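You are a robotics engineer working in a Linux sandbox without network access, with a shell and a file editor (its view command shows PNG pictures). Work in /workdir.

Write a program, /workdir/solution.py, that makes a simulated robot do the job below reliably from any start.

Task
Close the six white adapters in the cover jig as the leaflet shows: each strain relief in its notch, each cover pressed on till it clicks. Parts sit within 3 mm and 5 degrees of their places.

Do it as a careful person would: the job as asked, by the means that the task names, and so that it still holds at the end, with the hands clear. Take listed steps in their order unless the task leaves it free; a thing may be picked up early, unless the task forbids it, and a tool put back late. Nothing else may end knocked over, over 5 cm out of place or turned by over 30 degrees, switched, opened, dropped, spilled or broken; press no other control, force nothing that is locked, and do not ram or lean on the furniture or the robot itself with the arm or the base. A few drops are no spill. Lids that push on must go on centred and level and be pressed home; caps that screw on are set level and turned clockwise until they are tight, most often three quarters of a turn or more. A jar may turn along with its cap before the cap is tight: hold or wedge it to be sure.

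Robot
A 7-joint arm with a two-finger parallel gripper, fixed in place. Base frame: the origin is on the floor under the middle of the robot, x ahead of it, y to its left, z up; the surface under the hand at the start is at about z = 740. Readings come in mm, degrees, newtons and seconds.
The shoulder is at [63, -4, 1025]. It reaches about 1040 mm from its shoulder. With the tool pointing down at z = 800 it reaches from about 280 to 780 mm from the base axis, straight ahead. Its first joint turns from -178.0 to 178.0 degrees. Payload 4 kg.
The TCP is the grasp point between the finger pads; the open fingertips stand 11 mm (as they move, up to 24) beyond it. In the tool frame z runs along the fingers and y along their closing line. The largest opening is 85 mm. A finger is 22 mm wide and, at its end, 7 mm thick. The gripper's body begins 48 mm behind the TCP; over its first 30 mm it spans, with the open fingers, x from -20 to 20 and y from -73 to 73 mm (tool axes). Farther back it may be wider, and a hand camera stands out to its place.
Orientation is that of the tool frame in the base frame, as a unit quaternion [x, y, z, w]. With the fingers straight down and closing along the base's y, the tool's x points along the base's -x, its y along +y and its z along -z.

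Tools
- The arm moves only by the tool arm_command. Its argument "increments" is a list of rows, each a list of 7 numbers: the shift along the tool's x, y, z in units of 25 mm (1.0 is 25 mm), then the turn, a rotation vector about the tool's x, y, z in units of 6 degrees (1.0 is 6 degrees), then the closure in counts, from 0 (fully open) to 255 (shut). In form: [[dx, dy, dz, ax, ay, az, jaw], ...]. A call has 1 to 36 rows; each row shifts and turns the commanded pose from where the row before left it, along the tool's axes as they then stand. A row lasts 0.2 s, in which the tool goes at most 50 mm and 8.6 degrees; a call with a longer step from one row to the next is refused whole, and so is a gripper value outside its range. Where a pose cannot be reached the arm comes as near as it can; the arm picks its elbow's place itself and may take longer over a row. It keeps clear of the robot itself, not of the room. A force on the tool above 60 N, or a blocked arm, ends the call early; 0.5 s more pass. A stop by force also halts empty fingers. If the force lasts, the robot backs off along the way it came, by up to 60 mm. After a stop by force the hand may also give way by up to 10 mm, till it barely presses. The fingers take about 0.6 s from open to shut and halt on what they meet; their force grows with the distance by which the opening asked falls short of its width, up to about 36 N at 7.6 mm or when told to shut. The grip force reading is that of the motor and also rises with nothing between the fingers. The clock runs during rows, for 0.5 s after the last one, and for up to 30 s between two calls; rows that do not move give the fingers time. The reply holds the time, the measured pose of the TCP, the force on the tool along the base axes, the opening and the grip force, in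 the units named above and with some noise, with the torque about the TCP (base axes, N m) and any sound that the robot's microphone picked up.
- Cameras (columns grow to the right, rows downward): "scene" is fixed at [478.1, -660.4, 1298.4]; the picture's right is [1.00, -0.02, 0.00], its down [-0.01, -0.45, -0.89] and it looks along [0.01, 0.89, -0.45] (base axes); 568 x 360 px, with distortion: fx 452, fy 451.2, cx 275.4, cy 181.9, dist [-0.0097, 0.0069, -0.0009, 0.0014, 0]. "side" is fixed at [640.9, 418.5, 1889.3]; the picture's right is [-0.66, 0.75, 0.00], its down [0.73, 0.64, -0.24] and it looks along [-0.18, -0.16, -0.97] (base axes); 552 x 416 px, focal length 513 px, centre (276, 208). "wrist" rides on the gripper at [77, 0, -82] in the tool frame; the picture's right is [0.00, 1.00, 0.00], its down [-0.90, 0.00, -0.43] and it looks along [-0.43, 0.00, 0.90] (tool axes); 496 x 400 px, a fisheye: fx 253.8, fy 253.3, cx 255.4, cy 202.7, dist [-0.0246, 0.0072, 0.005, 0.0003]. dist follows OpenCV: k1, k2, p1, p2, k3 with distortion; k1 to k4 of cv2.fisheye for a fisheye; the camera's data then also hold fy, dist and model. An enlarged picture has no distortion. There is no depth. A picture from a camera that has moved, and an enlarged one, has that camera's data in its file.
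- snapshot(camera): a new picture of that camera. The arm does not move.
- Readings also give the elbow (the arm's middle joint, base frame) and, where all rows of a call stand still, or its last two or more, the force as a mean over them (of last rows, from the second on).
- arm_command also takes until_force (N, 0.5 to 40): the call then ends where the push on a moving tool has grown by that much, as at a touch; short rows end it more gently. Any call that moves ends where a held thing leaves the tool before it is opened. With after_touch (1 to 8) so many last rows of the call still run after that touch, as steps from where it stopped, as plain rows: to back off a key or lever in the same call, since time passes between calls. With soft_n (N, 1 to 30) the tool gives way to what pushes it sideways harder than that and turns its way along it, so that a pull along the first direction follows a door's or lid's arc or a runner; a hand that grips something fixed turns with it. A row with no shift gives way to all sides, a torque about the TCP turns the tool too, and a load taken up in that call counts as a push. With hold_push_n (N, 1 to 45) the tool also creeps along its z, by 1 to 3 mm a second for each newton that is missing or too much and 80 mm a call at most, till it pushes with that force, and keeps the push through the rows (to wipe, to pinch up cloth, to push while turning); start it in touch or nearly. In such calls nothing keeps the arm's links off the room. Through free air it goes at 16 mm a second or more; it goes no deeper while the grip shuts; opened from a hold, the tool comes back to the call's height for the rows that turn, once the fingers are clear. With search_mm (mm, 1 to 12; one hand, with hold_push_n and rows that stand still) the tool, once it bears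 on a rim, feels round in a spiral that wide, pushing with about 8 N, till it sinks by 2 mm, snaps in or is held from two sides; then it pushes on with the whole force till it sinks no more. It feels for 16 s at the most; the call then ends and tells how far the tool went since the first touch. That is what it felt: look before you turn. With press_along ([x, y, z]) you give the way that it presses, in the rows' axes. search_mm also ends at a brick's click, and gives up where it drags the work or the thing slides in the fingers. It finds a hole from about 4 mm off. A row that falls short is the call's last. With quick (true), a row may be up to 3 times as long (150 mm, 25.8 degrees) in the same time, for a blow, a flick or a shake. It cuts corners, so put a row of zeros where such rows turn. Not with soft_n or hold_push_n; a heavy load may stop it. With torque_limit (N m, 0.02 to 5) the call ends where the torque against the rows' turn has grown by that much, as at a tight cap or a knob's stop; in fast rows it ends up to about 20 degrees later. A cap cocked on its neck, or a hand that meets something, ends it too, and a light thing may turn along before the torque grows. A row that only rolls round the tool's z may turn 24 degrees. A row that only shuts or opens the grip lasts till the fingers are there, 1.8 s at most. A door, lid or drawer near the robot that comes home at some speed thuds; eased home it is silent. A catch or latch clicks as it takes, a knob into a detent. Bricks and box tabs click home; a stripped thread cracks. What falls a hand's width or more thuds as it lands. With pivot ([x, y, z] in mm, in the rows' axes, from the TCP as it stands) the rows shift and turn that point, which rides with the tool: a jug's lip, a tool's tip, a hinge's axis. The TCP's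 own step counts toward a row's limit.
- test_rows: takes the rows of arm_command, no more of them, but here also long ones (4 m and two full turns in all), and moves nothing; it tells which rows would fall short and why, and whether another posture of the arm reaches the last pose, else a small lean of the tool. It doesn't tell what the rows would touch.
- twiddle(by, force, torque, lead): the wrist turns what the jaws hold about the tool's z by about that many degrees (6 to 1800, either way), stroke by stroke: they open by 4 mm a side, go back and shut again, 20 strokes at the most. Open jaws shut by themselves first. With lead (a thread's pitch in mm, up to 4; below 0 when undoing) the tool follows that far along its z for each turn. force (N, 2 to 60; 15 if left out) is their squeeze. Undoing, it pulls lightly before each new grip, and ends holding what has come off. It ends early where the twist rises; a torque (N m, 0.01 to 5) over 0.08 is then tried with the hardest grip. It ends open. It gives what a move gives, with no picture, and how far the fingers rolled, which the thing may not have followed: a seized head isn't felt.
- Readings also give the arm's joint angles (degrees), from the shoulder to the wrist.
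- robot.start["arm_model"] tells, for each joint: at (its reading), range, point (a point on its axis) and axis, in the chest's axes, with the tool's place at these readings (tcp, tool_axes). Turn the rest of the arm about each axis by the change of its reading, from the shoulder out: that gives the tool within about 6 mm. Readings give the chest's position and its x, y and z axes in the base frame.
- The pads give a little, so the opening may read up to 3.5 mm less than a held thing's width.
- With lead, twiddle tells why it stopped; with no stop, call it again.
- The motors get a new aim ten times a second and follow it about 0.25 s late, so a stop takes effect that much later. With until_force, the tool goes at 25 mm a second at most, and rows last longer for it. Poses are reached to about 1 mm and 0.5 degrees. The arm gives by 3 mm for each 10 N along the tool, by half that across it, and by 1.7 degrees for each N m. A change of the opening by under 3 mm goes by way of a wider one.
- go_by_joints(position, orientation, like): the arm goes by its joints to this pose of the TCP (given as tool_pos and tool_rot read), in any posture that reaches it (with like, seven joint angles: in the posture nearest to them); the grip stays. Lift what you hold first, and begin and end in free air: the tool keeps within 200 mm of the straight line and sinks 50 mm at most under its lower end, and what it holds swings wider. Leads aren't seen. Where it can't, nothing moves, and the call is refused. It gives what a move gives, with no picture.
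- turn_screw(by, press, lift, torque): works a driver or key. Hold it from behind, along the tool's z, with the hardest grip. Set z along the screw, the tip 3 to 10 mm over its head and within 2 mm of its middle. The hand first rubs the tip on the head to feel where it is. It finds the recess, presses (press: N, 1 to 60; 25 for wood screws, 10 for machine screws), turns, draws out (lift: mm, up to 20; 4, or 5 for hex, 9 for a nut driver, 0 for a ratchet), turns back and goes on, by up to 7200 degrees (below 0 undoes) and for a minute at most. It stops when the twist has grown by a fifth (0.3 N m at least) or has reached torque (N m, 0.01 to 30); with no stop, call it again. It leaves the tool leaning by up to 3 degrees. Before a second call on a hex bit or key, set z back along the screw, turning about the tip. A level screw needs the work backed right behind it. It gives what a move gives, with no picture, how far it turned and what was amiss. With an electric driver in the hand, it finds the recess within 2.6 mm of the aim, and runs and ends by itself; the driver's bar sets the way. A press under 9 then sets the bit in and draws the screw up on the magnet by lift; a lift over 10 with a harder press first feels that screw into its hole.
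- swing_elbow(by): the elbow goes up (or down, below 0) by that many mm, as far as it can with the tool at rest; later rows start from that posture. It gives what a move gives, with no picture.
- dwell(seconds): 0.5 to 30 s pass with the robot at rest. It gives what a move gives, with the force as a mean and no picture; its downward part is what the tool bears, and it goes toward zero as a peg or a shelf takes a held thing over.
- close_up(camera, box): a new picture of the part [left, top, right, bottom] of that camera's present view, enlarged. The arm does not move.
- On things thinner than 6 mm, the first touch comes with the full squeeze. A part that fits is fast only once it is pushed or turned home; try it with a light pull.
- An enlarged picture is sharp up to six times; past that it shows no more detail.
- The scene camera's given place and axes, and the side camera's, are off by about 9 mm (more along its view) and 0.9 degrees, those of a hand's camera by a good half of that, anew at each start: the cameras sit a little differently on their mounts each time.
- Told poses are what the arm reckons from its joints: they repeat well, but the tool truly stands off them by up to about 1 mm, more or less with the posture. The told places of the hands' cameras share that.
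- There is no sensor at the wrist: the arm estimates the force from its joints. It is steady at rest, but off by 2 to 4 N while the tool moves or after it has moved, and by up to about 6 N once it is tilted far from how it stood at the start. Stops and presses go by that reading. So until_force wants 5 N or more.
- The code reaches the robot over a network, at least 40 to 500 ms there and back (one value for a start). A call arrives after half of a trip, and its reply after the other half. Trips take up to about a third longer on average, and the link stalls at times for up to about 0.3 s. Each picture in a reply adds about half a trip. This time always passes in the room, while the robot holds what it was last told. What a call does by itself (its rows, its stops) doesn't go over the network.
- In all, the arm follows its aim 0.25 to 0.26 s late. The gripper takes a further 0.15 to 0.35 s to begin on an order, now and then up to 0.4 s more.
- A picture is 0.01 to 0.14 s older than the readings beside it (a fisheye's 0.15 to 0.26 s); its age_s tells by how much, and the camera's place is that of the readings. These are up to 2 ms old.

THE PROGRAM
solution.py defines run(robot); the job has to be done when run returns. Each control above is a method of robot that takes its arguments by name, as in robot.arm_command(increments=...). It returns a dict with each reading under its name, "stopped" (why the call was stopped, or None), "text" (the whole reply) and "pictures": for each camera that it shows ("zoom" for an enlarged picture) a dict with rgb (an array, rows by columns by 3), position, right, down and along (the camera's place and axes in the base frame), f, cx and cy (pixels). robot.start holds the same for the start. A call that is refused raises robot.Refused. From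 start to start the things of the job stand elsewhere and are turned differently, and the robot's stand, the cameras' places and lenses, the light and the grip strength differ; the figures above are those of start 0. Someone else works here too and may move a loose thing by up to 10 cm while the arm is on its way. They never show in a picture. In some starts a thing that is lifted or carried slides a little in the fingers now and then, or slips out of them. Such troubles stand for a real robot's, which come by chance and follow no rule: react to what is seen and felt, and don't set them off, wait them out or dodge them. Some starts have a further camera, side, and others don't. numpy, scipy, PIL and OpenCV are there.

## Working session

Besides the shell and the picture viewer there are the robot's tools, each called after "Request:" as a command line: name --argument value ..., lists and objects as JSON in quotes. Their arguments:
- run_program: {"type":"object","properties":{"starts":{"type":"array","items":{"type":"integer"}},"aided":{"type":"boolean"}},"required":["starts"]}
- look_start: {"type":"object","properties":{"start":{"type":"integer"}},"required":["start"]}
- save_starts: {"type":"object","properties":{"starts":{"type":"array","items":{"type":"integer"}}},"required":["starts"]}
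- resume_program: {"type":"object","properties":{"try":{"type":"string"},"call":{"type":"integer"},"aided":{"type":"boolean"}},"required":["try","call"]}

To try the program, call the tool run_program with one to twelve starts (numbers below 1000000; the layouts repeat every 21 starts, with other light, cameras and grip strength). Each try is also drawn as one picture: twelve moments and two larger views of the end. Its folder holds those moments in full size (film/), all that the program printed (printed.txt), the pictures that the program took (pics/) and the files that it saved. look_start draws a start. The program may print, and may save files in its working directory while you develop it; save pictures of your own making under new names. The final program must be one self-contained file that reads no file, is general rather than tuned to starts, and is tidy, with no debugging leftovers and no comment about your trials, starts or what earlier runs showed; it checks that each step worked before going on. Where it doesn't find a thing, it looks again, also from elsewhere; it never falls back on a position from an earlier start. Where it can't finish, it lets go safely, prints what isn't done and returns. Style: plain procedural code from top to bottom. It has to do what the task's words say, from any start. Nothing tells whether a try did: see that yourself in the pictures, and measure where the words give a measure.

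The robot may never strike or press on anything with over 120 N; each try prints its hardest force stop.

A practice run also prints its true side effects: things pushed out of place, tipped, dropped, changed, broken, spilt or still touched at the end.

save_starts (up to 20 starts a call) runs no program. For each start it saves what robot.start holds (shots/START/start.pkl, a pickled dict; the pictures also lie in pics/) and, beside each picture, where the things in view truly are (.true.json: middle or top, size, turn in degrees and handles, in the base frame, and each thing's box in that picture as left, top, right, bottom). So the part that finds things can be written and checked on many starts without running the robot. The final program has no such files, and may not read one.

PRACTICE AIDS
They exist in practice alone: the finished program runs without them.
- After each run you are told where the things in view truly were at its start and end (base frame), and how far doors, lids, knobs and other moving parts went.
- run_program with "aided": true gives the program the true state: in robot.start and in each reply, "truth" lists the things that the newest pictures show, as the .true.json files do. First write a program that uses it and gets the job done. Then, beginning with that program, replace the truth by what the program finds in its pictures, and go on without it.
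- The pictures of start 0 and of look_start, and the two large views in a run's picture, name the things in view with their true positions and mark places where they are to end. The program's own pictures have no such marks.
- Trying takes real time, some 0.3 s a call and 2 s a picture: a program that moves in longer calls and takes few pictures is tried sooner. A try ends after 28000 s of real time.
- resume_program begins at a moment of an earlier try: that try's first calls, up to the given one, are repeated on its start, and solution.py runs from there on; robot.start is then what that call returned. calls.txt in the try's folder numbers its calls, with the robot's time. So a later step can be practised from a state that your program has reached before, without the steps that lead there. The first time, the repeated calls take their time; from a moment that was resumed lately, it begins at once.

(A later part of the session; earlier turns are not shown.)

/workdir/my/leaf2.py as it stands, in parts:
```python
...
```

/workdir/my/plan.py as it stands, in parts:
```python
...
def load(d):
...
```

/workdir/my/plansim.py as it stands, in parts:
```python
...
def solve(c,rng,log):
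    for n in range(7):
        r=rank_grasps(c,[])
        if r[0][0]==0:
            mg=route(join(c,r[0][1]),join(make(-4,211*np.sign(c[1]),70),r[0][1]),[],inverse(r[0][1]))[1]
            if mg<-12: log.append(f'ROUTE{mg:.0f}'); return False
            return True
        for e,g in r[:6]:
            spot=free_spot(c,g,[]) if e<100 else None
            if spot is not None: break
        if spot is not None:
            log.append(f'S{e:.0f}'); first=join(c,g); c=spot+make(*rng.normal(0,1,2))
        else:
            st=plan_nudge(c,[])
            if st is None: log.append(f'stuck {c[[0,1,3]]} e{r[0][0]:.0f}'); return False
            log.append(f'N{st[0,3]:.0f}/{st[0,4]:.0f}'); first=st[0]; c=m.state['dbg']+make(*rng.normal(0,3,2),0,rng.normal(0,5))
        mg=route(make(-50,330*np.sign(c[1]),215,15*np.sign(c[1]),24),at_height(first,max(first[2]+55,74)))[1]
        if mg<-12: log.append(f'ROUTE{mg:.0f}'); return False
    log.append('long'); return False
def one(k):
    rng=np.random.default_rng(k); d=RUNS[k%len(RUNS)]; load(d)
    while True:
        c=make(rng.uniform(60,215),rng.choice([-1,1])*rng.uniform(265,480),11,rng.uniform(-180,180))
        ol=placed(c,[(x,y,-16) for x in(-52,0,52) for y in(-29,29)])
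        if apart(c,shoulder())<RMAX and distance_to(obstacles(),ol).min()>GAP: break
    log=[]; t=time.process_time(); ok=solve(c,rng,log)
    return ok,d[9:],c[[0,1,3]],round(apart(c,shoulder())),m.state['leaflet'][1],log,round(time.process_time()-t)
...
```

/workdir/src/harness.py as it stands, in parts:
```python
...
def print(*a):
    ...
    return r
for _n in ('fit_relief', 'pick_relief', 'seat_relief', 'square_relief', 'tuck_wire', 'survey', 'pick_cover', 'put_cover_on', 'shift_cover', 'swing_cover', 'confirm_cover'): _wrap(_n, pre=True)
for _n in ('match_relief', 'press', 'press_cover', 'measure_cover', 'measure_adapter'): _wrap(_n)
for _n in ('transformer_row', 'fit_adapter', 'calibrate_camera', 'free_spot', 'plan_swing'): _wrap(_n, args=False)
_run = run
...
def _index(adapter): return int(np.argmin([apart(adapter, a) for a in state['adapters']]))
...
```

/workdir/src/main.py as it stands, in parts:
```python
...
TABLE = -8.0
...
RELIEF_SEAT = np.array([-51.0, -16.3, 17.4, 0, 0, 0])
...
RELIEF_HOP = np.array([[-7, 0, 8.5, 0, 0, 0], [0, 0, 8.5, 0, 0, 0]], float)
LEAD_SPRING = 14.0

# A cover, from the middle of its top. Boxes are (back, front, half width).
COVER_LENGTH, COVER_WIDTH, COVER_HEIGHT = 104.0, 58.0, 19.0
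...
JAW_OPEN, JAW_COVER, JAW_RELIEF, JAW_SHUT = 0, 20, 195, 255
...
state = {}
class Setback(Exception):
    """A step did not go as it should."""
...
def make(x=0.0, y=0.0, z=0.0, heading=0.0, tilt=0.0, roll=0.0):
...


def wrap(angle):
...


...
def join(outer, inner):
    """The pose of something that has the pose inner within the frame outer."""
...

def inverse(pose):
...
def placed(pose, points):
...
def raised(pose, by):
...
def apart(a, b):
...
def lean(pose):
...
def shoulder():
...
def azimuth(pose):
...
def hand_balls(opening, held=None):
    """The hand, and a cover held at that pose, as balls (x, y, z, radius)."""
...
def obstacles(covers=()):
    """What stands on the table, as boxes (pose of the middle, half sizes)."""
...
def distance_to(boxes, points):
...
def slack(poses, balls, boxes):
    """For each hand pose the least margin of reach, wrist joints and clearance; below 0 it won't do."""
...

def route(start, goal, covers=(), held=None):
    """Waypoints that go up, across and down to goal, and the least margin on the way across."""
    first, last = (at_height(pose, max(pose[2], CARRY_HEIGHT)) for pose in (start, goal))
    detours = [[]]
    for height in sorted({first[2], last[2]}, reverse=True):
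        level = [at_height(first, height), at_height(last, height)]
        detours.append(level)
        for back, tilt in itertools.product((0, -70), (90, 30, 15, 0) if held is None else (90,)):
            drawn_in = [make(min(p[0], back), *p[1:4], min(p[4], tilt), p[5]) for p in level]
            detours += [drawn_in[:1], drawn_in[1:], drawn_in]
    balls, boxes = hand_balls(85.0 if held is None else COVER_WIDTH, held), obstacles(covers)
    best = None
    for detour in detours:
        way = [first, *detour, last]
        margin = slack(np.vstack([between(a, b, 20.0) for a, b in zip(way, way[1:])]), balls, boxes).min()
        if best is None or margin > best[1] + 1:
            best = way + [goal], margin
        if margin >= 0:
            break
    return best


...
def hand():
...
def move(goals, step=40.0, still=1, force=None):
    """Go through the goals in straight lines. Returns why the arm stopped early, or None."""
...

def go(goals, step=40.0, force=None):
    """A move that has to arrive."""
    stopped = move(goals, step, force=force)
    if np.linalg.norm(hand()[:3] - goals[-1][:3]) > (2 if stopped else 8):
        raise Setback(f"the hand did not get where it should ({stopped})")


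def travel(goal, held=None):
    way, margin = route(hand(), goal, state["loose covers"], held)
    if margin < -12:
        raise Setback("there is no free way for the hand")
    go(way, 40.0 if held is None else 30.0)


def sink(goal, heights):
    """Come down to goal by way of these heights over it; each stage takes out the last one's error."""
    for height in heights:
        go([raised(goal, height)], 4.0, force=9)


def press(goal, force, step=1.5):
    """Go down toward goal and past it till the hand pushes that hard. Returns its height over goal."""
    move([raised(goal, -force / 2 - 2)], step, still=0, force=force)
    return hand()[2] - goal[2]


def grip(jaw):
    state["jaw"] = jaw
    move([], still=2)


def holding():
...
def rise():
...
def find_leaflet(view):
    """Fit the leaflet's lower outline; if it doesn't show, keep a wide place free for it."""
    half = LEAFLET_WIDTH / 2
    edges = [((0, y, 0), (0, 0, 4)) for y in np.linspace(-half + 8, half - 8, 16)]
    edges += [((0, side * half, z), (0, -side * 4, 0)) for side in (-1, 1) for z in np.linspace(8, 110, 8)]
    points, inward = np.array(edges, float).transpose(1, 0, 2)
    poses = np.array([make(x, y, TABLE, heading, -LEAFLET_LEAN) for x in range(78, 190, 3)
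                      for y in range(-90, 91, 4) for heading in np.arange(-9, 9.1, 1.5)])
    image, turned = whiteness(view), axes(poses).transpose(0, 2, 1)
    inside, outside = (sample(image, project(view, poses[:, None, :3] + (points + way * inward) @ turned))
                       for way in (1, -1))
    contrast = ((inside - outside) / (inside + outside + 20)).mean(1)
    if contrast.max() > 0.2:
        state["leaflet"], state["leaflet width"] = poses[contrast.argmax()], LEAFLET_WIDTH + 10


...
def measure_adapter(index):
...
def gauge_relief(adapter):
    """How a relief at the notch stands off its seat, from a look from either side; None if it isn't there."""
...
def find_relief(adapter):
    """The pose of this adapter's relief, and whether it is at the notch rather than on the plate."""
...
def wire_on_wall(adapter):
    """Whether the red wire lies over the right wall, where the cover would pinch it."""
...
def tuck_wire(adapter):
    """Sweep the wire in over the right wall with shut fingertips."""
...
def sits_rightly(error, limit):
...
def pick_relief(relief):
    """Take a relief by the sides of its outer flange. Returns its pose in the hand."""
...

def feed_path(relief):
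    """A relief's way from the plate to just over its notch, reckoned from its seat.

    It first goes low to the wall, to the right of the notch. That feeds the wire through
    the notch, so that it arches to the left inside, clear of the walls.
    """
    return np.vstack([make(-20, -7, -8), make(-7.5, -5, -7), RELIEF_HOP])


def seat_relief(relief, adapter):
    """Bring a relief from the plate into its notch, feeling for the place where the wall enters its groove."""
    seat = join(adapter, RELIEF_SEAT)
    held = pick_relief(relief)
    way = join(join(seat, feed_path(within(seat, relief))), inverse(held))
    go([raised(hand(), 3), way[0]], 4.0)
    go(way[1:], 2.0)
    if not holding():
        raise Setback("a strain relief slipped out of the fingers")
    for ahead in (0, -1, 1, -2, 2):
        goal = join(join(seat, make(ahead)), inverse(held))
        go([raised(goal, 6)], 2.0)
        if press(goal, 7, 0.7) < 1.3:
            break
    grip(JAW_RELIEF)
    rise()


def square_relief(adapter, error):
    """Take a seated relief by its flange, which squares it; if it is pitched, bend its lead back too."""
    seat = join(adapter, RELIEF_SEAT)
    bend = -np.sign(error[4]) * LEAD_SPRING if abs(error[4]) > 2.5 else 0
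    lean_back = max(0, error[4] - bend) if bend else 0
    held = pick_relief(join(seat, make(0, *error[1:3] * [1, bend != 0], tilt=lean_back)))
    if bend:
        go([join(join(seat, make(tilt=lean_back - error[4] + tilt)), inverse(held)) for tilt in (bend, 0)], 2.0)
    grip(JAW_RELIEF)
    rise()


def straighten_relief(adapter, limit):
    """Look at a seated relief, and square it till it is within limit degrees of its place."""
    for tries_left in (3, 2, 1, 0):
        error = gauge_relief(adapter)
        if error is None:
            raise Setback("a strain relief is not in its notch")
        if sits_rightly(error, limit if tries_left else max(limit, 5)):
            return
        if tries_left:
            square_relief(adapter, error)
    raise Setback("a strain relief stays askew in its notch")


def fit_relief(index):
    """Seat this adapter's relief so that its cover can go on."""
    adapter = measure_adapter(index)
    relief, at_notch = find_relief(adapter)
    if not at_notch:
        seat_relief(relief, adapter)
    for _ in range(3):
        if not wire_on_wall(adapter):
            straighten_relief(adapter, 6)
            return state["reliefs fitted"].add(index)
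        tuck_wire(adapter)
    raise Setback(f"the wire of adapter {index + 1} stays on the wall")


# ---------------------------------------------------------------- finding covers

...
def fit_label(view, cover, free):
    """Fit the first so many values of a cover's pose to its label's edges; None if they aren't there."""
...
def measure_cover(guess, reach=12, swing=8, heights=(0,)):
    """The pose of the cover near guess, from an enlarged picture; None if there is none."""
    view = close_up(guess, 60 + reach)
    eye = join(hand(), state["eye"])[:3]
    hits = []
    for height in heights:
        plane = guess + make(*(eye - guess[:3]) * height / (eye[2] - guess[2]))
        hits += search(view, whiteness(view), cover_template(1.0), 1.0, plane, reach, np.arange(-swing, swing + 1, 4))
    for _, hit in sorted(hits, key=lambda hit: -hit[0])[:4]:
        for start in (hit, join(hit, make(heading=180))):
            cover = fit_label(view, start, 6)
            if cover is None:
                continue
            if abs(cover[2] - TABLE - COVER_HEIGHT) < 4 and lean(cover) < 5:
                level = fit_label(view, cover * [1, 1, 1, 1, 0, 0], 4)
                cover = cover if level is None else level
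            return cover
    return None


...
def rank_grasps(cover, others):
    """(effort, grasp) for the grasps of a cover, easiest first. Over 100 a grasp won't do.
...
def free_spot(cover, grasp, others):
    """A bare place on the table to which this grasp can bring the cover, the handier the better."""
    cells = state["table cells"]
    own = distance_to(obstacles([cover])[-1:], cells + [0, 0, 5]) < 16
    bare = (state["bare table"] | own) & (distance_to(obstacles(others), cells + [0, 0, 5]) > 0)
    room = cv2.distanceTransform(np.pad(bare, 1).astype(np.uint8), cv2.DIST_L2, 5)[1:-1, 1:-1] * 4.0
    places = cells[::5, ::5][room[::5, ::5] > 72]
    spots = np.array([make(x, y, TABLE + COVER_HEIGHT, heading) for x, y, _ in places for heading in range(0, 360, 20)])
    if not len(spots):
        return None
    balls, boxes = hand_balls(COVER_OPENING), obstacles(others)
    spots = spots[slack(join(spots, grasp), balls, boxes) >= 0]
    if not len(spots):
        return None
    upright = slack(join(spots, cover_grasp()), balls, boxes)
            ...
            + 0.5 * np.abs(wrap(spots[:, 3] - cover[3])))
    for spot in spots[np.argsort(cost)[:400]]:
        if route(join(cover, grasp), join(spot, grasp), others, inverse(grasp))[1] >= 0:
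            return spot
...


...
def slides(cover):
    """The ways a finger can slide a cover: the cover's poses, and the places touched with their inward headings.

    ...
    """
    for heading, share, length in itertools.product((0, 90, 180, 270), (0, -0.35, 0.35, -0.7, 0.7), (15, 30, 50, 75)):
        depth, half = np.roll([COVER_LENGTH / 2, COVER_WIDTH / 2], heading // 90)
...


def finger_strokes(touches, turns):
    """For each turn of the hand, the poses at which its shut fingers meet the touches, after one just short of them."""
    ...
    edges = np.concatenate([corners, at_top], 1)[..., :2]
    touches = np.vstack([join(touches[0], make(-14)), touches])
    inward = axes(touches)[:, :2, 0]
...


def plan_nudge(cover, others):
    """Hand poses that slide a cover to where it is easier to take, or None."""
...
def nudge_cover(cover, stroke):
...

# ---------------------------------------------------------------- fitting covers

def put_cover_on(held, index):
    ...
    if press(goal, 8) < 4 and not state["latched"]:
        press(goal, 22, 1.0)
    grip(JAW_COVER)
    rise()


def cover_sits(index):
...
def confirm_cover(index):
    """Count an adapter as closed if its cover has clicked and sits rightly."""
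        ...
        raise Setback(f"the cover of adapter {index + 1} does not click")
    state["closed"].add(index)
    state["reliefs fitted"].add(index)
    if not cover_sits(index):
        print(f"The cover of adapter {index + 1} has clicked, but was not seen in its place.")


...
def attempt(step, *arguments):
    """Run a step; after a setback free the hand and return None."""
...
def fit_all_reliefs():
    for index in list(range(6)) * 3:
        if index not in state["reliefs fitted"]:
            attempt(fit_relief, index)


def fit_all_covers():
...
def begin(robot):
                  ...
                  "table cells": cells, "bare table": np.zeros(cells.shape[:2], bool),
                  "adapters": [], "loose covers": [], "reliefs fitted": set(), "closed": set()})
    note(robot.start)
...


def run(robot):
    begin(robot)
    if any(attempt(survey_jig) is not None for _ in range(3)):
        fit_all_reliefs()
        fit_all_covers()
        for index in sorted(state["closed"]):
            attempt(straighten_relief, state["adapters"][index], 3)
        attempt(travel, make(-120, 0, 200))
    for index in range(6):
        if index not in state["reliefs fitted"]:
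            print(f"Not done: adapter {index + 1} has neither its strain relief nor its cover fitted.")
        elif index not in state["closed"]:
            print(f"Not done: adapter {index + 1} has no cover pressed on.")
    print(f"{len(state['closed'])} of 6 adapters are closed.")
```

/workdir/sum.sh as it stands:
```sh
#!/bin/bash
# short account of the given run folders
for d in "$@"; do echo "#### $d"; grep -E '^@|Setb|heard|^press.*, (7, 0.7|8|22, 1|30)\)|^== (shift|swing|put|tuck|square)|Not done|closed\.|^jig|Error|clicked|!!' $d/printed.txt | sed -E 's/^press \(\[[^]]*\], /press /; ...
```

```bash
cd /workdir; grep -n "def slides\|def finger_strokes\|def plan_nudge\|def on_table\|def nudge_cover\|dbg" src/main.py; ls /tmp/bash_jobs.*/ | tail -2; python3 - <<'E'
import sys; sys.path.insert(0,'my')
from plansim import *
for d,c in (('runs/029_start11',make(197.8,277.5,11,8.3)),('runs/028_start19',make(170,293,11,-92)),('runs/029_start1',make(189,282,11,-130)),('runs/029_start16',make(84,401,11,-30))):
    load(d); log=[]; print(d,solve(c,np.random.default_rng(0),log),log)
    st=plan_nudge(c,[])
    if st is not None: print(st[[0,1,-1]],m.state['dbg'])
E
```

```text
949:def slides(cover):
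964:def finger_strokes(touches, turns):
983:def plan_nudge(cover, others):
1002:                state['dbg'] = end
1007:def on_table(cover):
1014:def nudge_cover(cover, stroke):
e2b00bef747d
runs/029_start11 False ['N315/48', 'ROUTE-23']
[[203.9 225.4  19.9 315.   48.    0. ]
 [201.8 239.2  19.9 315.   48.    0. ]
 [199.7 254.1  19.9 315.   48.    0. ]] [195.6 292.3  11.    8.3  -0.    0. ]
runs/028_start19 False ['N15/30', 'N180/-22', 'N15/37', 'stuck [ 212.2  287.8 -147.2] e383']
[[105.6 332.   22.   15.   30.    0. ]
 [119.6 331.5  22.   15.   30.    0. ]
 [172.3 331.9  22.   15.   30.    0. ]] [ 194.7  283.9   11.  -128.6   -0.     0. ]
runs/029_start1 True ['S26']
runs/029_start16 True ['S8']
```

```bash
cd /workdir; python3 - <<'E'
s=open('src/main.py').read()
old=s[s.index("        for back, tilt in itertools.product((0, -70)"):s.index("    balls, boxes = hand_balls(85.0 if held is None")]
new='''        for back, tilt in itertools.product((0, -70), (90, 30, 15, 0) if held is None else (90,)):
            drawn_in = [make(min(p[0], back), *p[1:4], min(p[4], tilt), p[5]) for p in level]
            detours += [drawn_in[:1], drawn_in[1:], drawn_in]
        for back, out in ((0, 70), (-50, 70), (-50, 0)):
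            aside = [p + make(back, out * np.sign(p[1])) for p in level]
            detours += [aside[:1], aside[1:], aside]
'''
s=s.replace(old,new)
a=s.index('def plan_nudge'); b=s.index('def nudge_cover')
new='''def outline(cover):
    return placed(cover, [(x, y, 3 - COVER_HEIGHT) for x in (-52, -26, 0, 26, 52) for y in (-29, 29)])


def awkwardness(cover, others):
    """The effort of the easiest grasp; with none, how far off, crosswise and near the leaflet the cover lies."""
    effort = rank_grasps(cover, others)[0][0]
    if effort < 100:
        return effort
    crosswise = abs(wrap(2 * (cover[3] - azimuth(cover)))) / 2
    gap = distance_to(obstacles()[-1:], outline(cover)).min()
    return 100 + max(apart(cover, shoulder()) - 750, 0) + crosswise + 2 * max(70 - gap, 0)


def plan_nudge(cover, others):
    """Hand poses that slide a cover to where it is easier to take, or None."""
    balls, boxes = hand_balls(0.0), obstacles(others)
    present, options = awkwardness(cover, others), []
    for poses, touches, length in slides(cover):
        gaps = np.array([distance_to(boxes, outline(pose)).min() for pose in poses])
        if gaps.min() >= min(6, gaps[0] - 2) and on_table(poses[-1]):
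            options.append((awkwardness(poses[-1], others) + 0.1 * length, poses[-1], touches))
    turns = np.array([make(0, 0, 0, heading, tilt) for tilt in (0, 12, -12, 22, -22, 30, -30, 37, 43, 48)
                      for heading in range(0, 360, 15)])
    for effort, end, touches in sorted(options, key=lambda option: option[0]):
        if effort > present - 5:
            break
        strokes = finger_strokes(touches, turns)
        strokes = strokes[slack(strokes[:, 0], balls, boxes) >= 0]
        askew = np.abs(wrap(2 * (strokes[:, 0, 3] - touches[3, 3]))) / 2
        for stroke in strokes[np.argsort(np.abs(strokes[:, 0, 4]) + 0.3 * askew)]:
            above = raised(stroke[[0, -1]], 55)
            if slack(np.vstack([stroke, above]), balls, boxes).min() >= 0 and all(
                    route(hand(), pose, others, 0.0)[1] >= 0 for pose in above):
                state['dbg'] = end
                return stroke
    return None


def on_table(cover):
    """Whether the cover's middle is well inside the part of the table that was seen."""
    cells = state["table cells"][state["bare table"]]
    hull = cv2.convexHull(cells[:, :2].astype(np.float32))
    return len(cells) > 2 and cv2.pointPolygonTest(hull, (float(cover[0]), float(cover[1])), True) > 45


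'''
s=s[:a]+new+s[b:]
s=s.replace('''def route(start, goal, covers=(), held=None):''','''def route(start, goal, covers=(), opening=85.0, held=None):''')
s=s.replace("hand_balls(85.0 if held is None else COVER_WIDTH, held), obstacles(covers)","hand_balls(opening, held), obstacles(covers)")
s=s.replace('''route(hand(), goal, state["loose covers"], held)''','''route(hand(), goal, state["loose covers"], state["opening"], held)''')
s=s.replace("route(join(cover, grasp), join(spot, grasp), others, inverse(grasp))","route(join(cover, grasp), join(spot, grasp), others, COVER_WIDTH, inverse(grasp))")
open('src/main.py','w').write(s)
s=open('my/plansim.py').read()
s=s.replace("[],inverse(r[0][1]))","[],58,inverse(r[0][1]))")
s=s.replace("    for n in range(7):\n","    for n in range(7):\n        m.state['hand']=join(m.state['jig'],make(-50,330*np.sign(c[1]),215,15*np.sign(c[1]),24)); op=79\n")
s=s.replace("first=st[0];","first=st[0]; op=0;").replace("max(first[2]+55,74)))[1]","max(first[2]+55,74)),[],op)[1]")
s=s.replace(".min()>GAP: break",".min()>GAP and distance_to(obstacles()[-1:],ol).min()<NEAR: break").replace("GAP=12","GAP=12;NEAR=float(sys.argv[2]) if len(sys.argv)>2 else 999")
s=s.replace("rng.uniform(265,480)","rng.uniform(200,480)")
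open('my/plansim.py','w').write(s)
E
export OMP_NUM_THREADS=1; python3 - <<'E'
import sys; sys.path.insert(0,'my')
from plansim import *
for d,c in (('runs/029_start11',make(197.8,277.5,11,8.3)),('runs/028_start19',make(170,293,11,-92))):
  for k in range(3):
    load(d); log=[]; print(d,solve(c,np.random.default_rng(k),log),log)
E
time python3 my/plansim.py 120 55
```

```text
runs/029_start11 True ['N315/48', 'S14']
runs/029_start11 True ['N315/48', 'S14']
runs/029_start11 True ['N315/48', 'S14']
runs/028_start19 False ['stuck [170. 293. -92.] e1436']
runs/028_start19 False ['stuck [170. 293. -92.] e1436']
runs/028_start19 False ['stuck [170. 293. -92.] e1436']
False start16 [ 213.3 -346.5   95.3] 895 -58.0 ['stuck [ 213.3 -346.5   95.3] e1565'] 1
False start14 [155.7 271.1   4.8] 816 -2.0 ['N345/43', 'N0/12', 'N165/-22', 'N0/22', 'stuck [173.8 257.7  -3.8] e432'] 6
False start19 [ 212.2  285.7 -109.8] 892 2.0 ['stuck [ 212.2  285.7 -109.8] e1256'] 1
False start18 [ 193.5 -294.6  -25.5] 698 -10.0 ['N300/-12', 'stuck [ 204.8 -294.2  -15.6] e396'] 2
False start10 [ 209.9  289.8 -107.9] 875 2.0 ['stuck [ 209.9  289.8 -107.9] e1221'] 1
False start4 [212.  343.6  87. ] 825 22.0 ['stuck [212.  343.6  87. ] e1160'] 1
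False start7 [ 136.9  255.1 -175.8] 683 -6.0 ['stuck [ 136.9  255.1 -175.8] e309'] 1
False start3 [ 209.8 -288.   -63.8] 798 2.0 ['N30/48', 'stuck [ 215.5 -298.4  -56.5] e439'] 2
False start13 [ 197.3 -309.5  172.9] 794 -30.0 ['stuck [ 197.3 -309.5  172.9] e528'] 2
111 120 Counter({'S': 57, 'NS': 32, '': 14, 'N': 4, 'NNS': 3, 'NNNNS': 1}) 6
real	1m5.937s
user	2m7.384s
sys	0m1.514s
```

```bash
cd /workdir; export OMP_NUM_THREADS=1; cat > my/plandbg.py <<'E'
import sys; sys.path.insert(0,'my')
from plan import *
def dbg(d,c):
    load(glob.glob('runs/02[89]_'+d)[-1]); others=[]
    m.state['hand']=join(m.state['jig'],make(-50,330*np.sign(c[1]),215,15*np.sign(c[1]),24))
    balls, boxes = hand_balls(0.0), obstacles(others)
    print('##',d,c,'present',awkwardness(c,[]),m.state['leaflet'])
    turns = np.array([make(0, 0, 0, heading, tilt) for tilt in (0, 12, -12, 22, -22, 30, -30, 37, 43, 48) for heading in range(0, 360, 15)])
    R=[]
    for poses,touches,length in slides(c):
        gaps = np.array([distance_to(boxes, outline(pose)).min() for pose in poses])
        st=finger_strokes(touches,turns)
        sl=np.array([slack(st[:,k],balls,boxes) for k in range(8)]).min(0); b=sl.argmax()
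        R.append((awkwardness(poses[-1],[]),f'touch {touches[0][[0,1,3]]} len {length} end {poses[-1][[0,1,3]]} gaps {gaps[0]:.0f} {gaps.min():.0f} table {on_table(poses[-1])} best {sl[b]:.0f} {turns[b,3:5]}'))
    for a,s in sorted(R)[:N]: print(round(a),s)
N=14
dbg('start19',make(170,293,11,-92))
N=8
dbg('start7',make(136.9,255.1,11,-175.8))
dbg('start13',make(197.3,-309.5,11,172.9))
E
python3 my/plandbg.py
```

```text
## start19 [170. 293.  11. -92.   0.   0.] present 361.23902113174256 [114.    2.   -8.   -1.5 -20.    0. ]
26 touch [197.7 255.6 178. ] len 75 end [ 136.3  312.1 -147. ] gaps 25 21 table True best -30 [345.  48.]
26 touch [198.3 273.8 178. ] len 75 end [ 114.5  316.7 -134.2] gaps 25 12 table True best -11 [345.  48.]
32 touch [197.7 255.6 178. ] len 50 end [ 145.3  302.1 -128.6] gaps 25 21 table True best -28 [345.  48.]
32 touch [198.3 273.8 178. ] len 50 end [ 130.9  304.3 -120.1] gaps 25 12 table True best -9 [345.  48.]
42 touch [147.9 241.7  88. ] len 75 end [ 194.   345.4 -137.1] gaps 25 24 table True best -8 [ 0. 37.]
42 touch [199. 292. 178.] len 75 end [ 95.  295.6 -92. ] gaps 25 -3 table True best -2 [ 0. 43.]
47 touch [147.9 241.7  88. ] len 50 end [ 181.4  330.2 -122.1] gaps 25 25 table True best -8 [ 0. 37.]
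48 touch [200.3 328.4 178. ] len 75 end [135.  276.3 -37. ] gaps 25 6 table True best 3 [ 0. 48.]
52 touch [158.  241.4  88. ] len 75 end [ 188.5  360.2 -118.9] gaps 25 25 table True best -16 [ 0. 43.]
280 touch [188.5 240.3  88. ] len 75 end [149.8 347.  -46.9] gaps 25 25 table True best -26 [345.  48.]
287 touch [158.  241.4  88. ] len 50 end [ 178.9  338.8 -109.9] gaps 25 25 table True best -17 [ 0. 43.]
290 touch [168.2 241.   88. ] len 50 end [171.7 343.  -92. ] gaps 25 25 table True best -18 [ 0. 43.]
300 touch [168.2 241.   88. ] len 75 end [172.6 368.  -92. ] gaps 25 25 table True best -18 [ 0. 43.]
309 touch [178.3 240.7  88. ] len 75 end [156.2 361.3 -65.1] gaps 25 25 table True best -26 [345.  48.]
## start7 [ 136.9  255.1   11.  -175.8    0.     0. ] present 222.1718089019882 [102.  -6.  -8.   3. -20.   0.]
0 touch [102.7 223.5  94.2] len 50 end [143.3 280.6 147.6] gaps 12 6 table True best -11 [ 0. 37.]
0 touch [102.7 223.5  94.2] len 75 end [152.2 290.7 129.2] gaps 12 6 table True best -11 [ 0. 37.]
0 touch [120.9 224.8  94.2] len 50 end [143.9 295.2 156.1] gaps 12 7 table True best -20 [180. -22.]
0 touch [120.9 224.8  94.2] len 75 end [154.5 312.8 142. ] gaps 12 7 table True best -20 [180. -22.]
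0 touch [157.2 227.5  94.2] len 75 end [ 111.1  309.7 -133.6] gaps 12 12 table True best -32 [105. -30.]
0 touch [175.3 228.8  94.2] len 50 end [ 126.8  279.4 -139.2] gaps 12 4 table True best -31 [105. -30.]
0 touch [175.3 228.8  94.2] len 75 end [ 116.6  288.1 -120.8] gaps 12 -3 table True best -31 [105. -30.]
4 touch [139.  226.2  94.2] len 50 end [ 133.2  305.  -175.8] gaps 12 9 table True best -28 [ 0. 43.]
## start13 [ 197.3 -309.5   11.   172.9    0.     0. ] present 250.72721796338038 [114.  -30.   -8.   -4.5 -20.    0. ]
12 touch [ 250.2 -305.9  172.9] len 75 end [ 128.1 -317.2 -160.2] gaps 24 21 table True best -24 [195. -30.]
20 touch [ 218.9 -283.   -97.1] len 30 end [ 190.7 -333.2  156. ] gaps 24 23 table True best -36 [30. 48.]
20 touch [ 218.9 -283.   -97.1] len 50 end [ 182.6 -347.4  144.8] gaps 24 23 table True best -36 [30. 48.]
20 touch [ 218.9 -283.   -97.1] len 75 end [ 168.8 -362.7  130.7] gaps 24 23 table True best -36 [30. 48.]
20 touch [ 237.  -285.2  -97.1] len 50 end [ 186.  -333.3  136.3] gaps 24 22 table True best -35 [30. 48.]
20 touch [ 237.  -285.2  -97.1] len 75 end [ 175.3 -341.4  117.9] gaps 24 22 table True best -35 [30. 48.]
20 touch [ 251.4 -295.8  172.9] len 50 end [ 158.7 -314.9 -157. ] gaps 24 16 table True best -26 [30. 48.]
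24 touch [ 248.9 -315.9  172.9] len 75 end [ 122.9 -300.2  172.9] gaps 24 2 table True best -19 [180. -30.]
```

```bash
cd /workdir; export OMP_NUM_THREADS=1; python3 - <<'E'
s=open('src/main.py').read()
s=s.replace('''    turns = np.array([make(0, 0, 0, heading, tilt) for tilt in (0, 12, -12, 22, -22, 30, -30, 37, 43, 48)
                      for heading in range(0, 360, 15)])
''','''    turns = np.array([make(0, 0, 0, *turn) for turn in itertools.product(
        range(0, 360, 15), (-30, -22, -12, 0, 12, 22, 30, 37, 43, 48), (-28, -14, 0, 14, 28))])
''')
s=s.replace("np.argsort(np.abs(strokes[:, 0, 4]) + 0.3 * askew)","np.argsort(np.abs(strokes[:, 0, 4:]) @ [1, 1.5] + 0.3 * askew)[:60]")
s=s.replace("strokes = strokes[slack(strokes[:, 0], balls, boxes) >= 0]\n","for moment in (0, -1):\n            strokes = strokes[slack(strokes[:, moment], balls, boxes) >= 0] if len(strokes) else strokes\n")
s=s.replace("make(-14)), touches]","make(-10)), touches]")
s=s.replace('''        gaps = np.array([distance_to(boxes, outline(pose)).min() for pose in poses])
        if gaps.min() >= min(6, gaps[0] - 2) and on_table(poses[-1]):
''','''        gaps = np.array([distance_to(boxes, outline(pose)).min() for pose in poses])
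        if gaps.min() >= min(4, gaps[0] - 2) and on_table(poses[-1]):
''')
s=s.replace("(15, 30, 50, 75)","(15, 30, 45, 60, 75)")
open('src/main.py','w').write(s)
s=open('my/plansim.py').read()
s=s.replace("{st[0,4]:.0f}'","{st[0,4]:.0f}/{st[0,5]:.0f}'")
open('my/plansim.py','w').write(s)
E
python3 - <<'E'
import sys; sys.path.insert(0,'my')
from plansim import *
for d,c in (('runs/029_start11',make(197.8,277.5,11,8.3)),('runs/028_start19',make(170,293,11,-92))):
  for k in range(3):
    load(d); log=[]; t=time.time(); print(d,solve(c+make(k,-k),np.random.default_rng(k),log),log,time.time()-t)
E
time python3 my/plansim.py 120 55
```

```text
runs/029_start11 True ['N105/-30/-28', 'S8'] 3.3382315635681152
runs/029_start11 True ['N315/48/0', 'S14'] 3.4229724407196045
runs/029_start11 True ['N315/48/0', 'S16'] 3.614992380142212
runs/028_start19 True ['N0/43/0', 'S38'] 3.355153799057007
runs/028_start19 True ['N0/48/0', 'S43'] 3.3366527557373047
runs/028_start19 True ['N0/48/0', 'S60'] 3.353149652481079
False start16 [ 213.3 -346.5   95.3] 895 -58.0 ['stuck [ 213.3 -346.5   95.3] e1565'] 4
False start14 [155.7 271.1   4.8] 816 -2.0 ['N345/43/0', 'N0/12/0', 'N165/-22/0', 'N75/12/-14', 'stuck [173.8 257.7  -3.8] e432'] 16
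False start19 [ 212.2  285.7 -109.8] 892 2.0 ['N0/48/-28', 'N345/43/0', 'stuck [ 224.5  316.2 -115.9] e988'] 9
False start10 [ 209.9  289.8 -107.9] 875 2.0 ['N0/37/-28', 'N345/48/-14', 'stuck [ 219.7  314.2 -114.5] e1008'] 10
False start7 [ 136.9  255.1 -175.8] 683 -6.0 ['stuck [ 136.9  255.1 -175.8] e309'] 3
False start13 [ 197.3 -309.5  172.9] 794 -30.0 ['stuck [ 197.3 -309.5  172.9] e528'] 4
114 120 Counter({'S': 57, 'NS': 34, '': 14, 'N': 5, 'NNS': 3, 'NNNS': 1}) 16
real	1m47.921s
user	3m28.831s
sys	0m1.936s
```

```bash
cd /workdir; cat > my/wirepics.py <<'E'
import sys,pickle,numpy as np,cv2
tiles=[]
for a in sys.argv[1:]:
    d,i=a.split(':'); L=pickle.load(open('runs/'+d+'/log.pkl','rb'))
    vs=[v for v in L if v.get('tag') and v['tag'][0]==int(i) and v['tag'][1].startswith('wire')][:4]
    for v in vs:
        im=cv2.resize(v['rgb'],(320,320)); cv2.putText(im,f"{d} {v['tag']}",(4,14),0,0.45,(255,255,0),1); tiles.append(im)
while len(tiles)%4: tiles.append(tiles[0]*0)
cv2.imwrite('my/a.png',np.vstack([np.hstack(tiles[i:i+4]) for i in range(0,len(tiles),4)])[...,::-1])
E
python3 my/wirepics.py 029_start13:2 029_start17:2 029_start15:1 029_start13:1; grep -A7 "== tuck" runs/029_start13/moves.txt | sed -n 9,24p | cut -c1-170
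```

```text
--
== tuck_wire ([-3.67 42.19 0.37 -0.1 0 0]) t=149.8 call 88
   89 t=152.4 move3 f=None at [-39.7 -1.23 73.75 -0.03 -0.04 -0.11] err [-0.45 0.51 0.16 0.07 -0.04 -0.11] F [-0.1, -0.4, 2.2] w 0.0 j [44, 38, 4, 97, -3, 45, 6] 
   90 t=154.7 move1 f=9 at [-38.29 -1.94 53.25 -0.03 -0.04 -0.11] err [0.97 -0.19 -0.34 0.07 -0.04 -0.11] F [-0.2, -0.2, 1.1] w 0.0 j [44, 40, 3, 97, -3, 42, 6] 
   91 t=156.1 move1 f=9 at [-39.35 -2.29 45.55 -0.43 0.15 0.06] err [-0.09 -0.55 -0.04 -0.33 0.15 0.06] F [-1.0, 1.0, 2.5] w 0.0 j [43, 41, 3, 98, -3, 41, 6] 
   92 t=159.5 move1 f=9 at [-40.14 20.54 46.15 0.08 0.19 0.17] err [-0.93 0.29 0.56 0.18 0.19 0.17] F [0.4, -0.3, 1.7] w 0.0 j [46, 41, 3, 98, -3, 41, 4] 
   93 t=161.0 move1 f=None at [-39.58 21.11 83.85 0.08 0.19 0.17] err [0.57 0.57 -0.15 0 0 0] F [1.0, -0.3, -0.1] w 0.0 j [46, 37, 3, 96, -3, 46, 3] 
   94 t=163.0 move3 f=None at [-129.94 11.14 70.65 -0.29 0.02 -0.26] err [-0.32 -0.29 -0.29 -0.18 0.02 -0.26] F [0.3, -0.2, 2.5] w 0.0 j [45, 30, 3, 115, -2, 35, 4] 
   96 t=165.3 move3 f=None at [-133.88 72.44 61.35 0.08 -0.42 0.18] err [-0.37 0.31 0.41 0.18 -0.42 0.18] F [-1.3, 0.2, 1.0] w 0.0 j [54, 32, 4, 115, -4, 34, -3] 
--
== tuck_wire ([-3.68 42.61 0.47 -0.64 0 0]) t=328.7 call 202
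   203 t=331.3 move3 f=None at [-39.35 -0.88 74.05 -0.75 -0.04 -0.11] err [0.33 0.11 0.36 -0.11 -0.04 -0.11] F [-1.2, -1.1, 0.4] w 0.0 j [43, 38, 2, 96, -1, 45, 4] 
   204 t=333.6 move1 f=9 at [-40.34 -1.16 53.15 -0.75 -0.04 -0.11] err [-0.66 -0.17 -0.54 -0.11 -0.04 -0.11] F [0.4, -1.0, 1.5] w 0.0 j [43, 40, 2, 98, -1, 42, 4] 
   205 t=334.9 move1 f=9 at [-39.14 -0.95 45.85 -0.8 0.13 0.32] err [0.54 0.04 0.16 -0.15 0.13 0.32] F [-0.8, -0.4, 0.8] w 0.0 j [42, 41, 1, 98, -2, 41, 4] 
   206 t=338.2 move1 f=9 at [-40.5 20.9 46.25 -0.8 -0.04 -0.11] err [-1.07 -0.11 0.56 -0.15 -0.04 -0.11] F [-0.4, -1.2, 0.5] w 0.0 j [45, 41, 2, 98, -1, 41, 1] 
   207 t=339.6 move1 f=None at [-40.07 21.04 83.75 -0.8 -0.04 -0.11] err [0.42 0.14 -0.25 0 0 0] F [0.3, -1.2, 0.0] w 0.0 j [45, 37, 2, 96, -1, 46, 1] 
```

View /workdir/my/a.png

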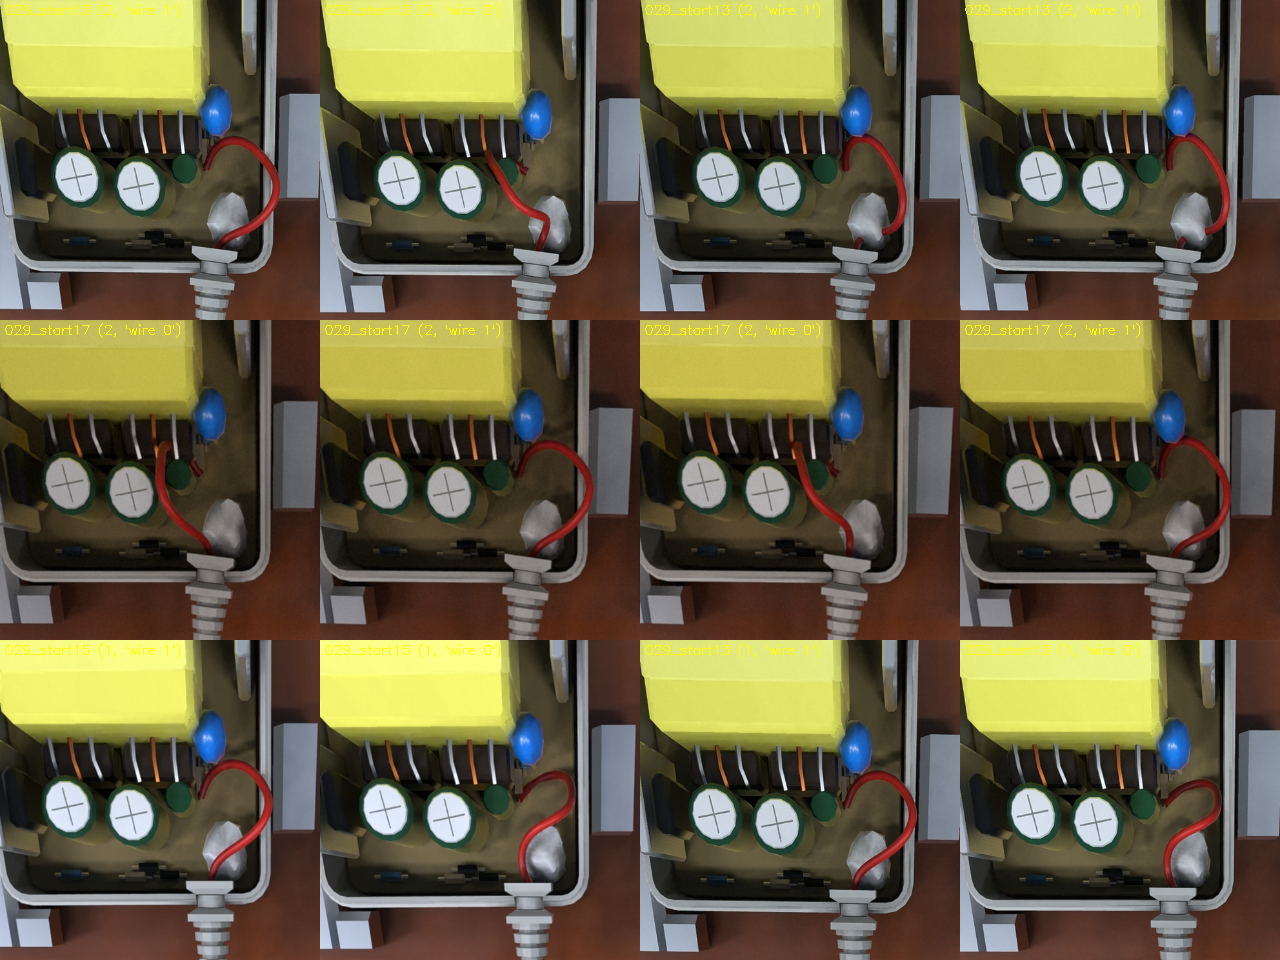

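```bash
cd /workdir; grep -h '!!' runs/0{1,2}*/printed.txt | sed -E 's/ *!! [0-9]+ //; s/[0-9.-]+/N/g' | cut -c1-150 | sort | uniq -c | sort -rn | head -20; grep -h "^Setback" runs/02[89]*/printed.txt | sed -E 's/[0-9]+/N/g' | sort | uniq -c | sort -rn
```

```text
    141 ['heard: snap']
      6 ['heard: pop']
      2 ['stopped in row N: the force on the tool passed its limit at N N (the readings are from after the stop); the commanded pose is now the measured one']
     71 Setback: adapter N was not found in its place
     39 Setback: no cover can be taken as it lies
     29 Setback: a strain relief caught on its way into the notch
     22 Setback: the strain relief of adapter N does not sit rightly
     20 Setback: a strain relief stays askew in its notch
      9 Setback: the wire of adapter N stays on the wall
      6 Setback: the hand did not get where it should (None)
      3 Setback: the hand camera could not be calibrated
      3 Setback: a strain relief was not found
      2 Setback: the fingers missed a strain relief
      2 Setback: the fingers did not close squarely on a cover
      1 Setback: the hand did not get where it should (stopped in row N: the force on the tool changed by as much as was asked; the commanded pose now lies on the row's line, as far along as the tool got)
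      1 Setback: a cover is no longer where it was
```

```bash
cd /workdir; python3 - <<'E'
s=open('src/main.py').read()
def rep(old,new):
    global s
    assert s.count(old)==1,(s.count(old),old)
    s=s.replace(old,new)
def block(a,b,new):
    global s
    i=s.index(a); j=s.index(b,i); s=s[:i]+new+s[j:]

block('def go(goals','def sink(','''def go(goals, step=40.0, force=None):
    """A move that has to arrive."""
    stopped = move(goals, step, force=force)
    if not stopped and np.linalg.norm(hand()[:3] - goals[-1][:3]) > 8:
        stopped = move(goals[-1:], step, force=force)
    if np.linalg.norm(hand()[:3] - goals[-1][:3]) > (2 if stopped else 8):
        raise Setback(f"the hand did not get where it should ({stopped})")


def travel(goal, held=None):
    opening = np.interp(state["jaw"], (JAW_OPEN, JAW_RELIEF, JAW_SHUT), (85, 20, 0)) if held is None else COVER_WIDTH
    way, margin = route(hand(), goal, state["loose covers"], opening, held)
    if margin < -12:
        raise Setback("there is no free way for the hand")
    go(way, 40.0 if held is None else 30.0)


''')
block('def press(goal','def grip(','''def press(goal, force, step=1.5):
    """Go down toward goal and past it till the hand pushes that hard. Returns its height over goal."""
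    beyond = raised(goal, -0.6 * force - 3)
    stopped = move([beyond], step, still=0, force=force)
    reached = hand()
    if not stopped:
        move([raised(reached, reached[2] - beyond[2])], 4.0)
    return reached[2] - goal[2]


''')
rep("for x in range(78, 190, 3)\n                      for y in range(-90, 91, 4)","for x in range(81, 170, 3)\n                      for y in range(-140, 141, 4)")

block('def feed_path','def seat_relief','''def feed_path(relief):
    """A relief's way from the plate to just over its notch, reckoned from its seat.

    It first goes low to the wall, to the right of the notch. That feeds the wire through
    the notch, so that it arches to the left inside, clear of the walls. A relief that lay
    turned to the right is turned that way once more on top, to ease the set of its lead.
    """
    eased = RELIEF_HOP[1] + make(heading=-6 if relief[3] < 0 else 0)
    return np.vstack([make(-20, -12, -8), make(-7.5, -8.5, -7), RELIEF_HOP, eased, RELIEF_HOP[1]])


''')
block('def square_relief','# ---------------------------------------------------------------- finding covers','''def square_relief(adapter, error):
    """Take a seated relief by its flange and turn it past square and back, so that its lead takes a new set."""
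    seat = join(adapter, RELIEF_SEAT)
    past = -np.sign(error) * OVERBEND * (np.abs(error) > 2.5)
    lean_back = max(0, error[4] - past[4]) if past[4] else 0
    held = pick_relief(join(seat, make(np.clip(error[0], 0, 0.7), error[1], error[2] if past[4] else 0, tilt=lean_back)))
    square = make(tilt=lean_back - error[4] if past[4] else 0)
    go([join(join(seat, turn), inverse(held)) for turn in (square + past, square)], 2.0)
    grip(JAW_RELIEF)
    rise()


def straighten_relief(index, limit):
    """Square a seated relief till it is within limit degrees of its place. Returns what is left of its error."""
    adapter = state["adapters"][index]
    for tries_left in (4, 3, 2, 1, 0):
        error = gauge_relief(adapter)
        if error is None:
            raise Setback(f"the strain relief of adapter {index + 1} is not in its notch")
        if not tries_left or sits_rightly(error, limit):
            return error
        state["latched"] = True
        square_relief(adapter, error)
        if not state["latched"]:
            state["closed"].discard(index)
            confirm_cover(index)


def fit_relief(index):
    """Seat this adapter's relief so that its cover can go on."""
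    state["relief tries"][index] += 1
    adapter = measure_adapter(index)
    relief, at_notch = find_relief(adapter)
    if not at_notch:
        seat_relief(relief, adapter)
    for tucks_left in (3, 2, 1, 0):
        error = straighten_relief(index, 6)
        if not tucks_left or not wire_on_wall(adapter):
            break
        tuck_wire(adapter)
    if not sits_rightly(error, 9):
        raise Setback(f"the strain relief of adapter {index + 1} stays askew in its notch")
    state["reliefs fitted"].add(index)


''')
rep("LEAD_SPRING = 14.0\n","\n# How far it is turned past square to take out a heading, a tilt or a roll.\nOVERBEND = np.array([0, 0, 0, 5.0, 14.0, 9.0])\n")
block("        for start in (hit, join(hit, make(heading=180))):","    return None\n\n\ndef on_adapter",'''        for start in (hit, join(hit, make(heading=180))):
            cover = fit_label(view, start, 4) if lean(start) < 0.1 else None
            if cover is None or abs(cover[2] - TABLE - COVER_HEIGHT) > 4:
                cover = fit_label(view, start, 6)
            if cover is not None:
                return cover
''')
block("    for effort, end, touches in sorted(options","def on_table",'''    least, best = present - 5, None
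    for effort, end, touches in sorted(options, key=lambda option: option[0]):
        if effort >= least:
            break
        strokes = finger_strokes(touches, turns)
        for moment in (0, -1):
            strokes = strokes[slack(strokes[:, moment], balls, boxes) >= 0] if len(strokes) else strokes
        heading, tilt, roll = strokes[:, 0, 3:].T
        strain = 0.1 * np.abs(wrap(2 * (heading - touches[3, 3]))) + np.maximum(0.5 * tilt, -tilt) + np.abs(roll)
        for index in np.argsort(strain)[:40]:
            stroke, above = strokes[index], raised(strokes[index, [0, -1]], 55)
            if best is not None and effort + strain[index] >= least:
                break
            if slack(np.vstack([stroke, above]), balls, boxes).min() >= 0 and all(
                    route(hand(), pose, others, 0.0)[1] >= 0 for pose in above):
                least, best = min(least, effort + strain[index]), stroke
                state['dbg'] = end
    return best


''')
block("def nudge_cover","# ---------------------------------------------------------------- fitting covers",'''def nudge_cover(cover, stroke):
    state["jaw"] = JAW_SHUT
    travel(raised(stroke[0], 55))
    seen = measure_cover(cover)
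    if seen is not None and apart(seen, cover) > 6:
        raise Setback("a cover is no longer where it was")
    sink(stroke[0], (25, 0))
    move(stroke[1:], 4.0, force=10)
    go([hand() + (stroke[0] - stroke[1]) / 2], 4.0)
    go([raised(hand(), 55)], 20.0)


''')
rep('''        press(goal, 22, 1.0)
    grip(JAW_COVER)
''','''        press(goal, 22, 1.0)
    if state["latched"]:
        state["closed"].add(index)
    grip(JAW_COVER)
''')
rep('''    state["closed"].add(index)
    state["reliefs fitted"].add(index)
    if not cover_sits(index):
        print(f"The cover of adapter {index + 1} has clicked, but was not seen in its place.")
''','''    state["closed"].add(index)
    if not cover_sits(index):
        print(f"The cover of adapter {index + 1} has clicked, but was not seen in its place.")
''')
rep('''    for index in list(range(6)) * 3:
        if index not in state["reliefs fitted"]:
''','''    for index in list(range(6)) * 3:
        if index not in state["reliefs fitted"] | state["closed"] and state["relief tries"][index] < 6:
''')
rep('''"reliefs fitted": set(), "closed": set()})''','''"reliefs fitted": set(), "closed": set(),
                  "relief tries": [0] * 6})''')
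block("def run(robot):","    print(f\"{len(state['closed'])}",'''def run(robot):
    begin(robot)
    errors = {}
    if any(attempt(survey_jig) is not None for _ in range(3)):
        fit_all_reliefs()
        fit_all_covers()
        for index in sorted(state["closed"]) * 2:
            if errors.get(index) is None and index in state["closed"]:
                errors[index] = attempt(straighten_relief, index, 3.5)
        attempt(travel, make(-120, 0, 200))
    for index in range(6):
        if index not in state["closed"]:
            missing = "its cover" if index in state["reliefs fitted"] else "its strain relief and its cover"
            print(f"Not done: adapter {index + 1} still needs {missing} fitted.")
        elif errors.get(index) is None or not sits_rightly(errors[index], 5):
            print(f"Not done: the strain relief of adapter {index + 1} was not seen square in its notch.")
''')
open('src/main.py','w').write(s)
h=open('src/harness.py').read()
h=h.replace('swing_cover','nudge_cover').replace('plan_swing','plan_nudge')
open('src/harness.py','w').write(h)
E
sed -i 's/shift|swing/shift|nudge/' sum.sh
cat > src/x8.py <<'E'

# experiment: vary the feed
_seed = [0]
def feed_path(relief):
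    i = _index(hand() + make(70, 16))
    if relief[3] < 0:
        aside, over, twist = ((12, -6, 0), (17, -6, 0), (12, -4, 0))[(i // 2 + _seed[0]) % 3]
    else:
        aside, over, twist = ((12, 0, 0), (12, 7, 0), (12, 0, -20), (12, 0, 20), (17, 0, 0), (12, -6, 0))[(i // 2 + _seed[0]) % 6]
    print('@', i, 'feed aside', aside, 'over', over, 'twist', twist)
    return np.vstack([make(-20, -aside, -8), make(-7.5, -0.7 * aside, -7), RELIEF_HOP, RELIEF_HOP[1] + make(heading=over, roll=twist), RELIEF_HOP[1]])
_run7 = _run
def _run(robot):
    _seed[0] = int(robot.start['pictures']['wrist']['rgb'].sum()) % 18
    _run7(robot)
E
cat src/main.py src/harness.py src/x8.py > solution.py; python3 -m pyflakes src/main.py 2>&1 | head; export OMP_NUM_THREADS=1; python3 - <<'E'
import sys; sys.path.insert(0,'my')
from plansim import *
for d,c in (('runs/029_start11',make(197.8,277.5,11,8.3)),('runs/028_start19',make(170,293,11,-92))):
  for k in range(2):
    load(d); log=[]; t=time.time(); print(d,solve(c+make(k,-k),np.random.default_rng(k),log),log,time.time()-t)
E
python3 my/leaf2.py runs/029_start9 runs/029_start16 && echo leaflet ok
```

```text
python3.13: No module named pyflakes
runs/029_start11 True ['N0/0/0', 'N255/12/14', 'S20'] 9.69081449508667
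runs/029_start11 True ['N0/0/0', 'S20'] 5.108116865158081
runs/028_start19 True ['N0/43/0', 'S38'] 3.5679235458374023
runs/028_start19 True ['N0/48/0', 'S43'] 3.352731943130493
leaflet ok
```

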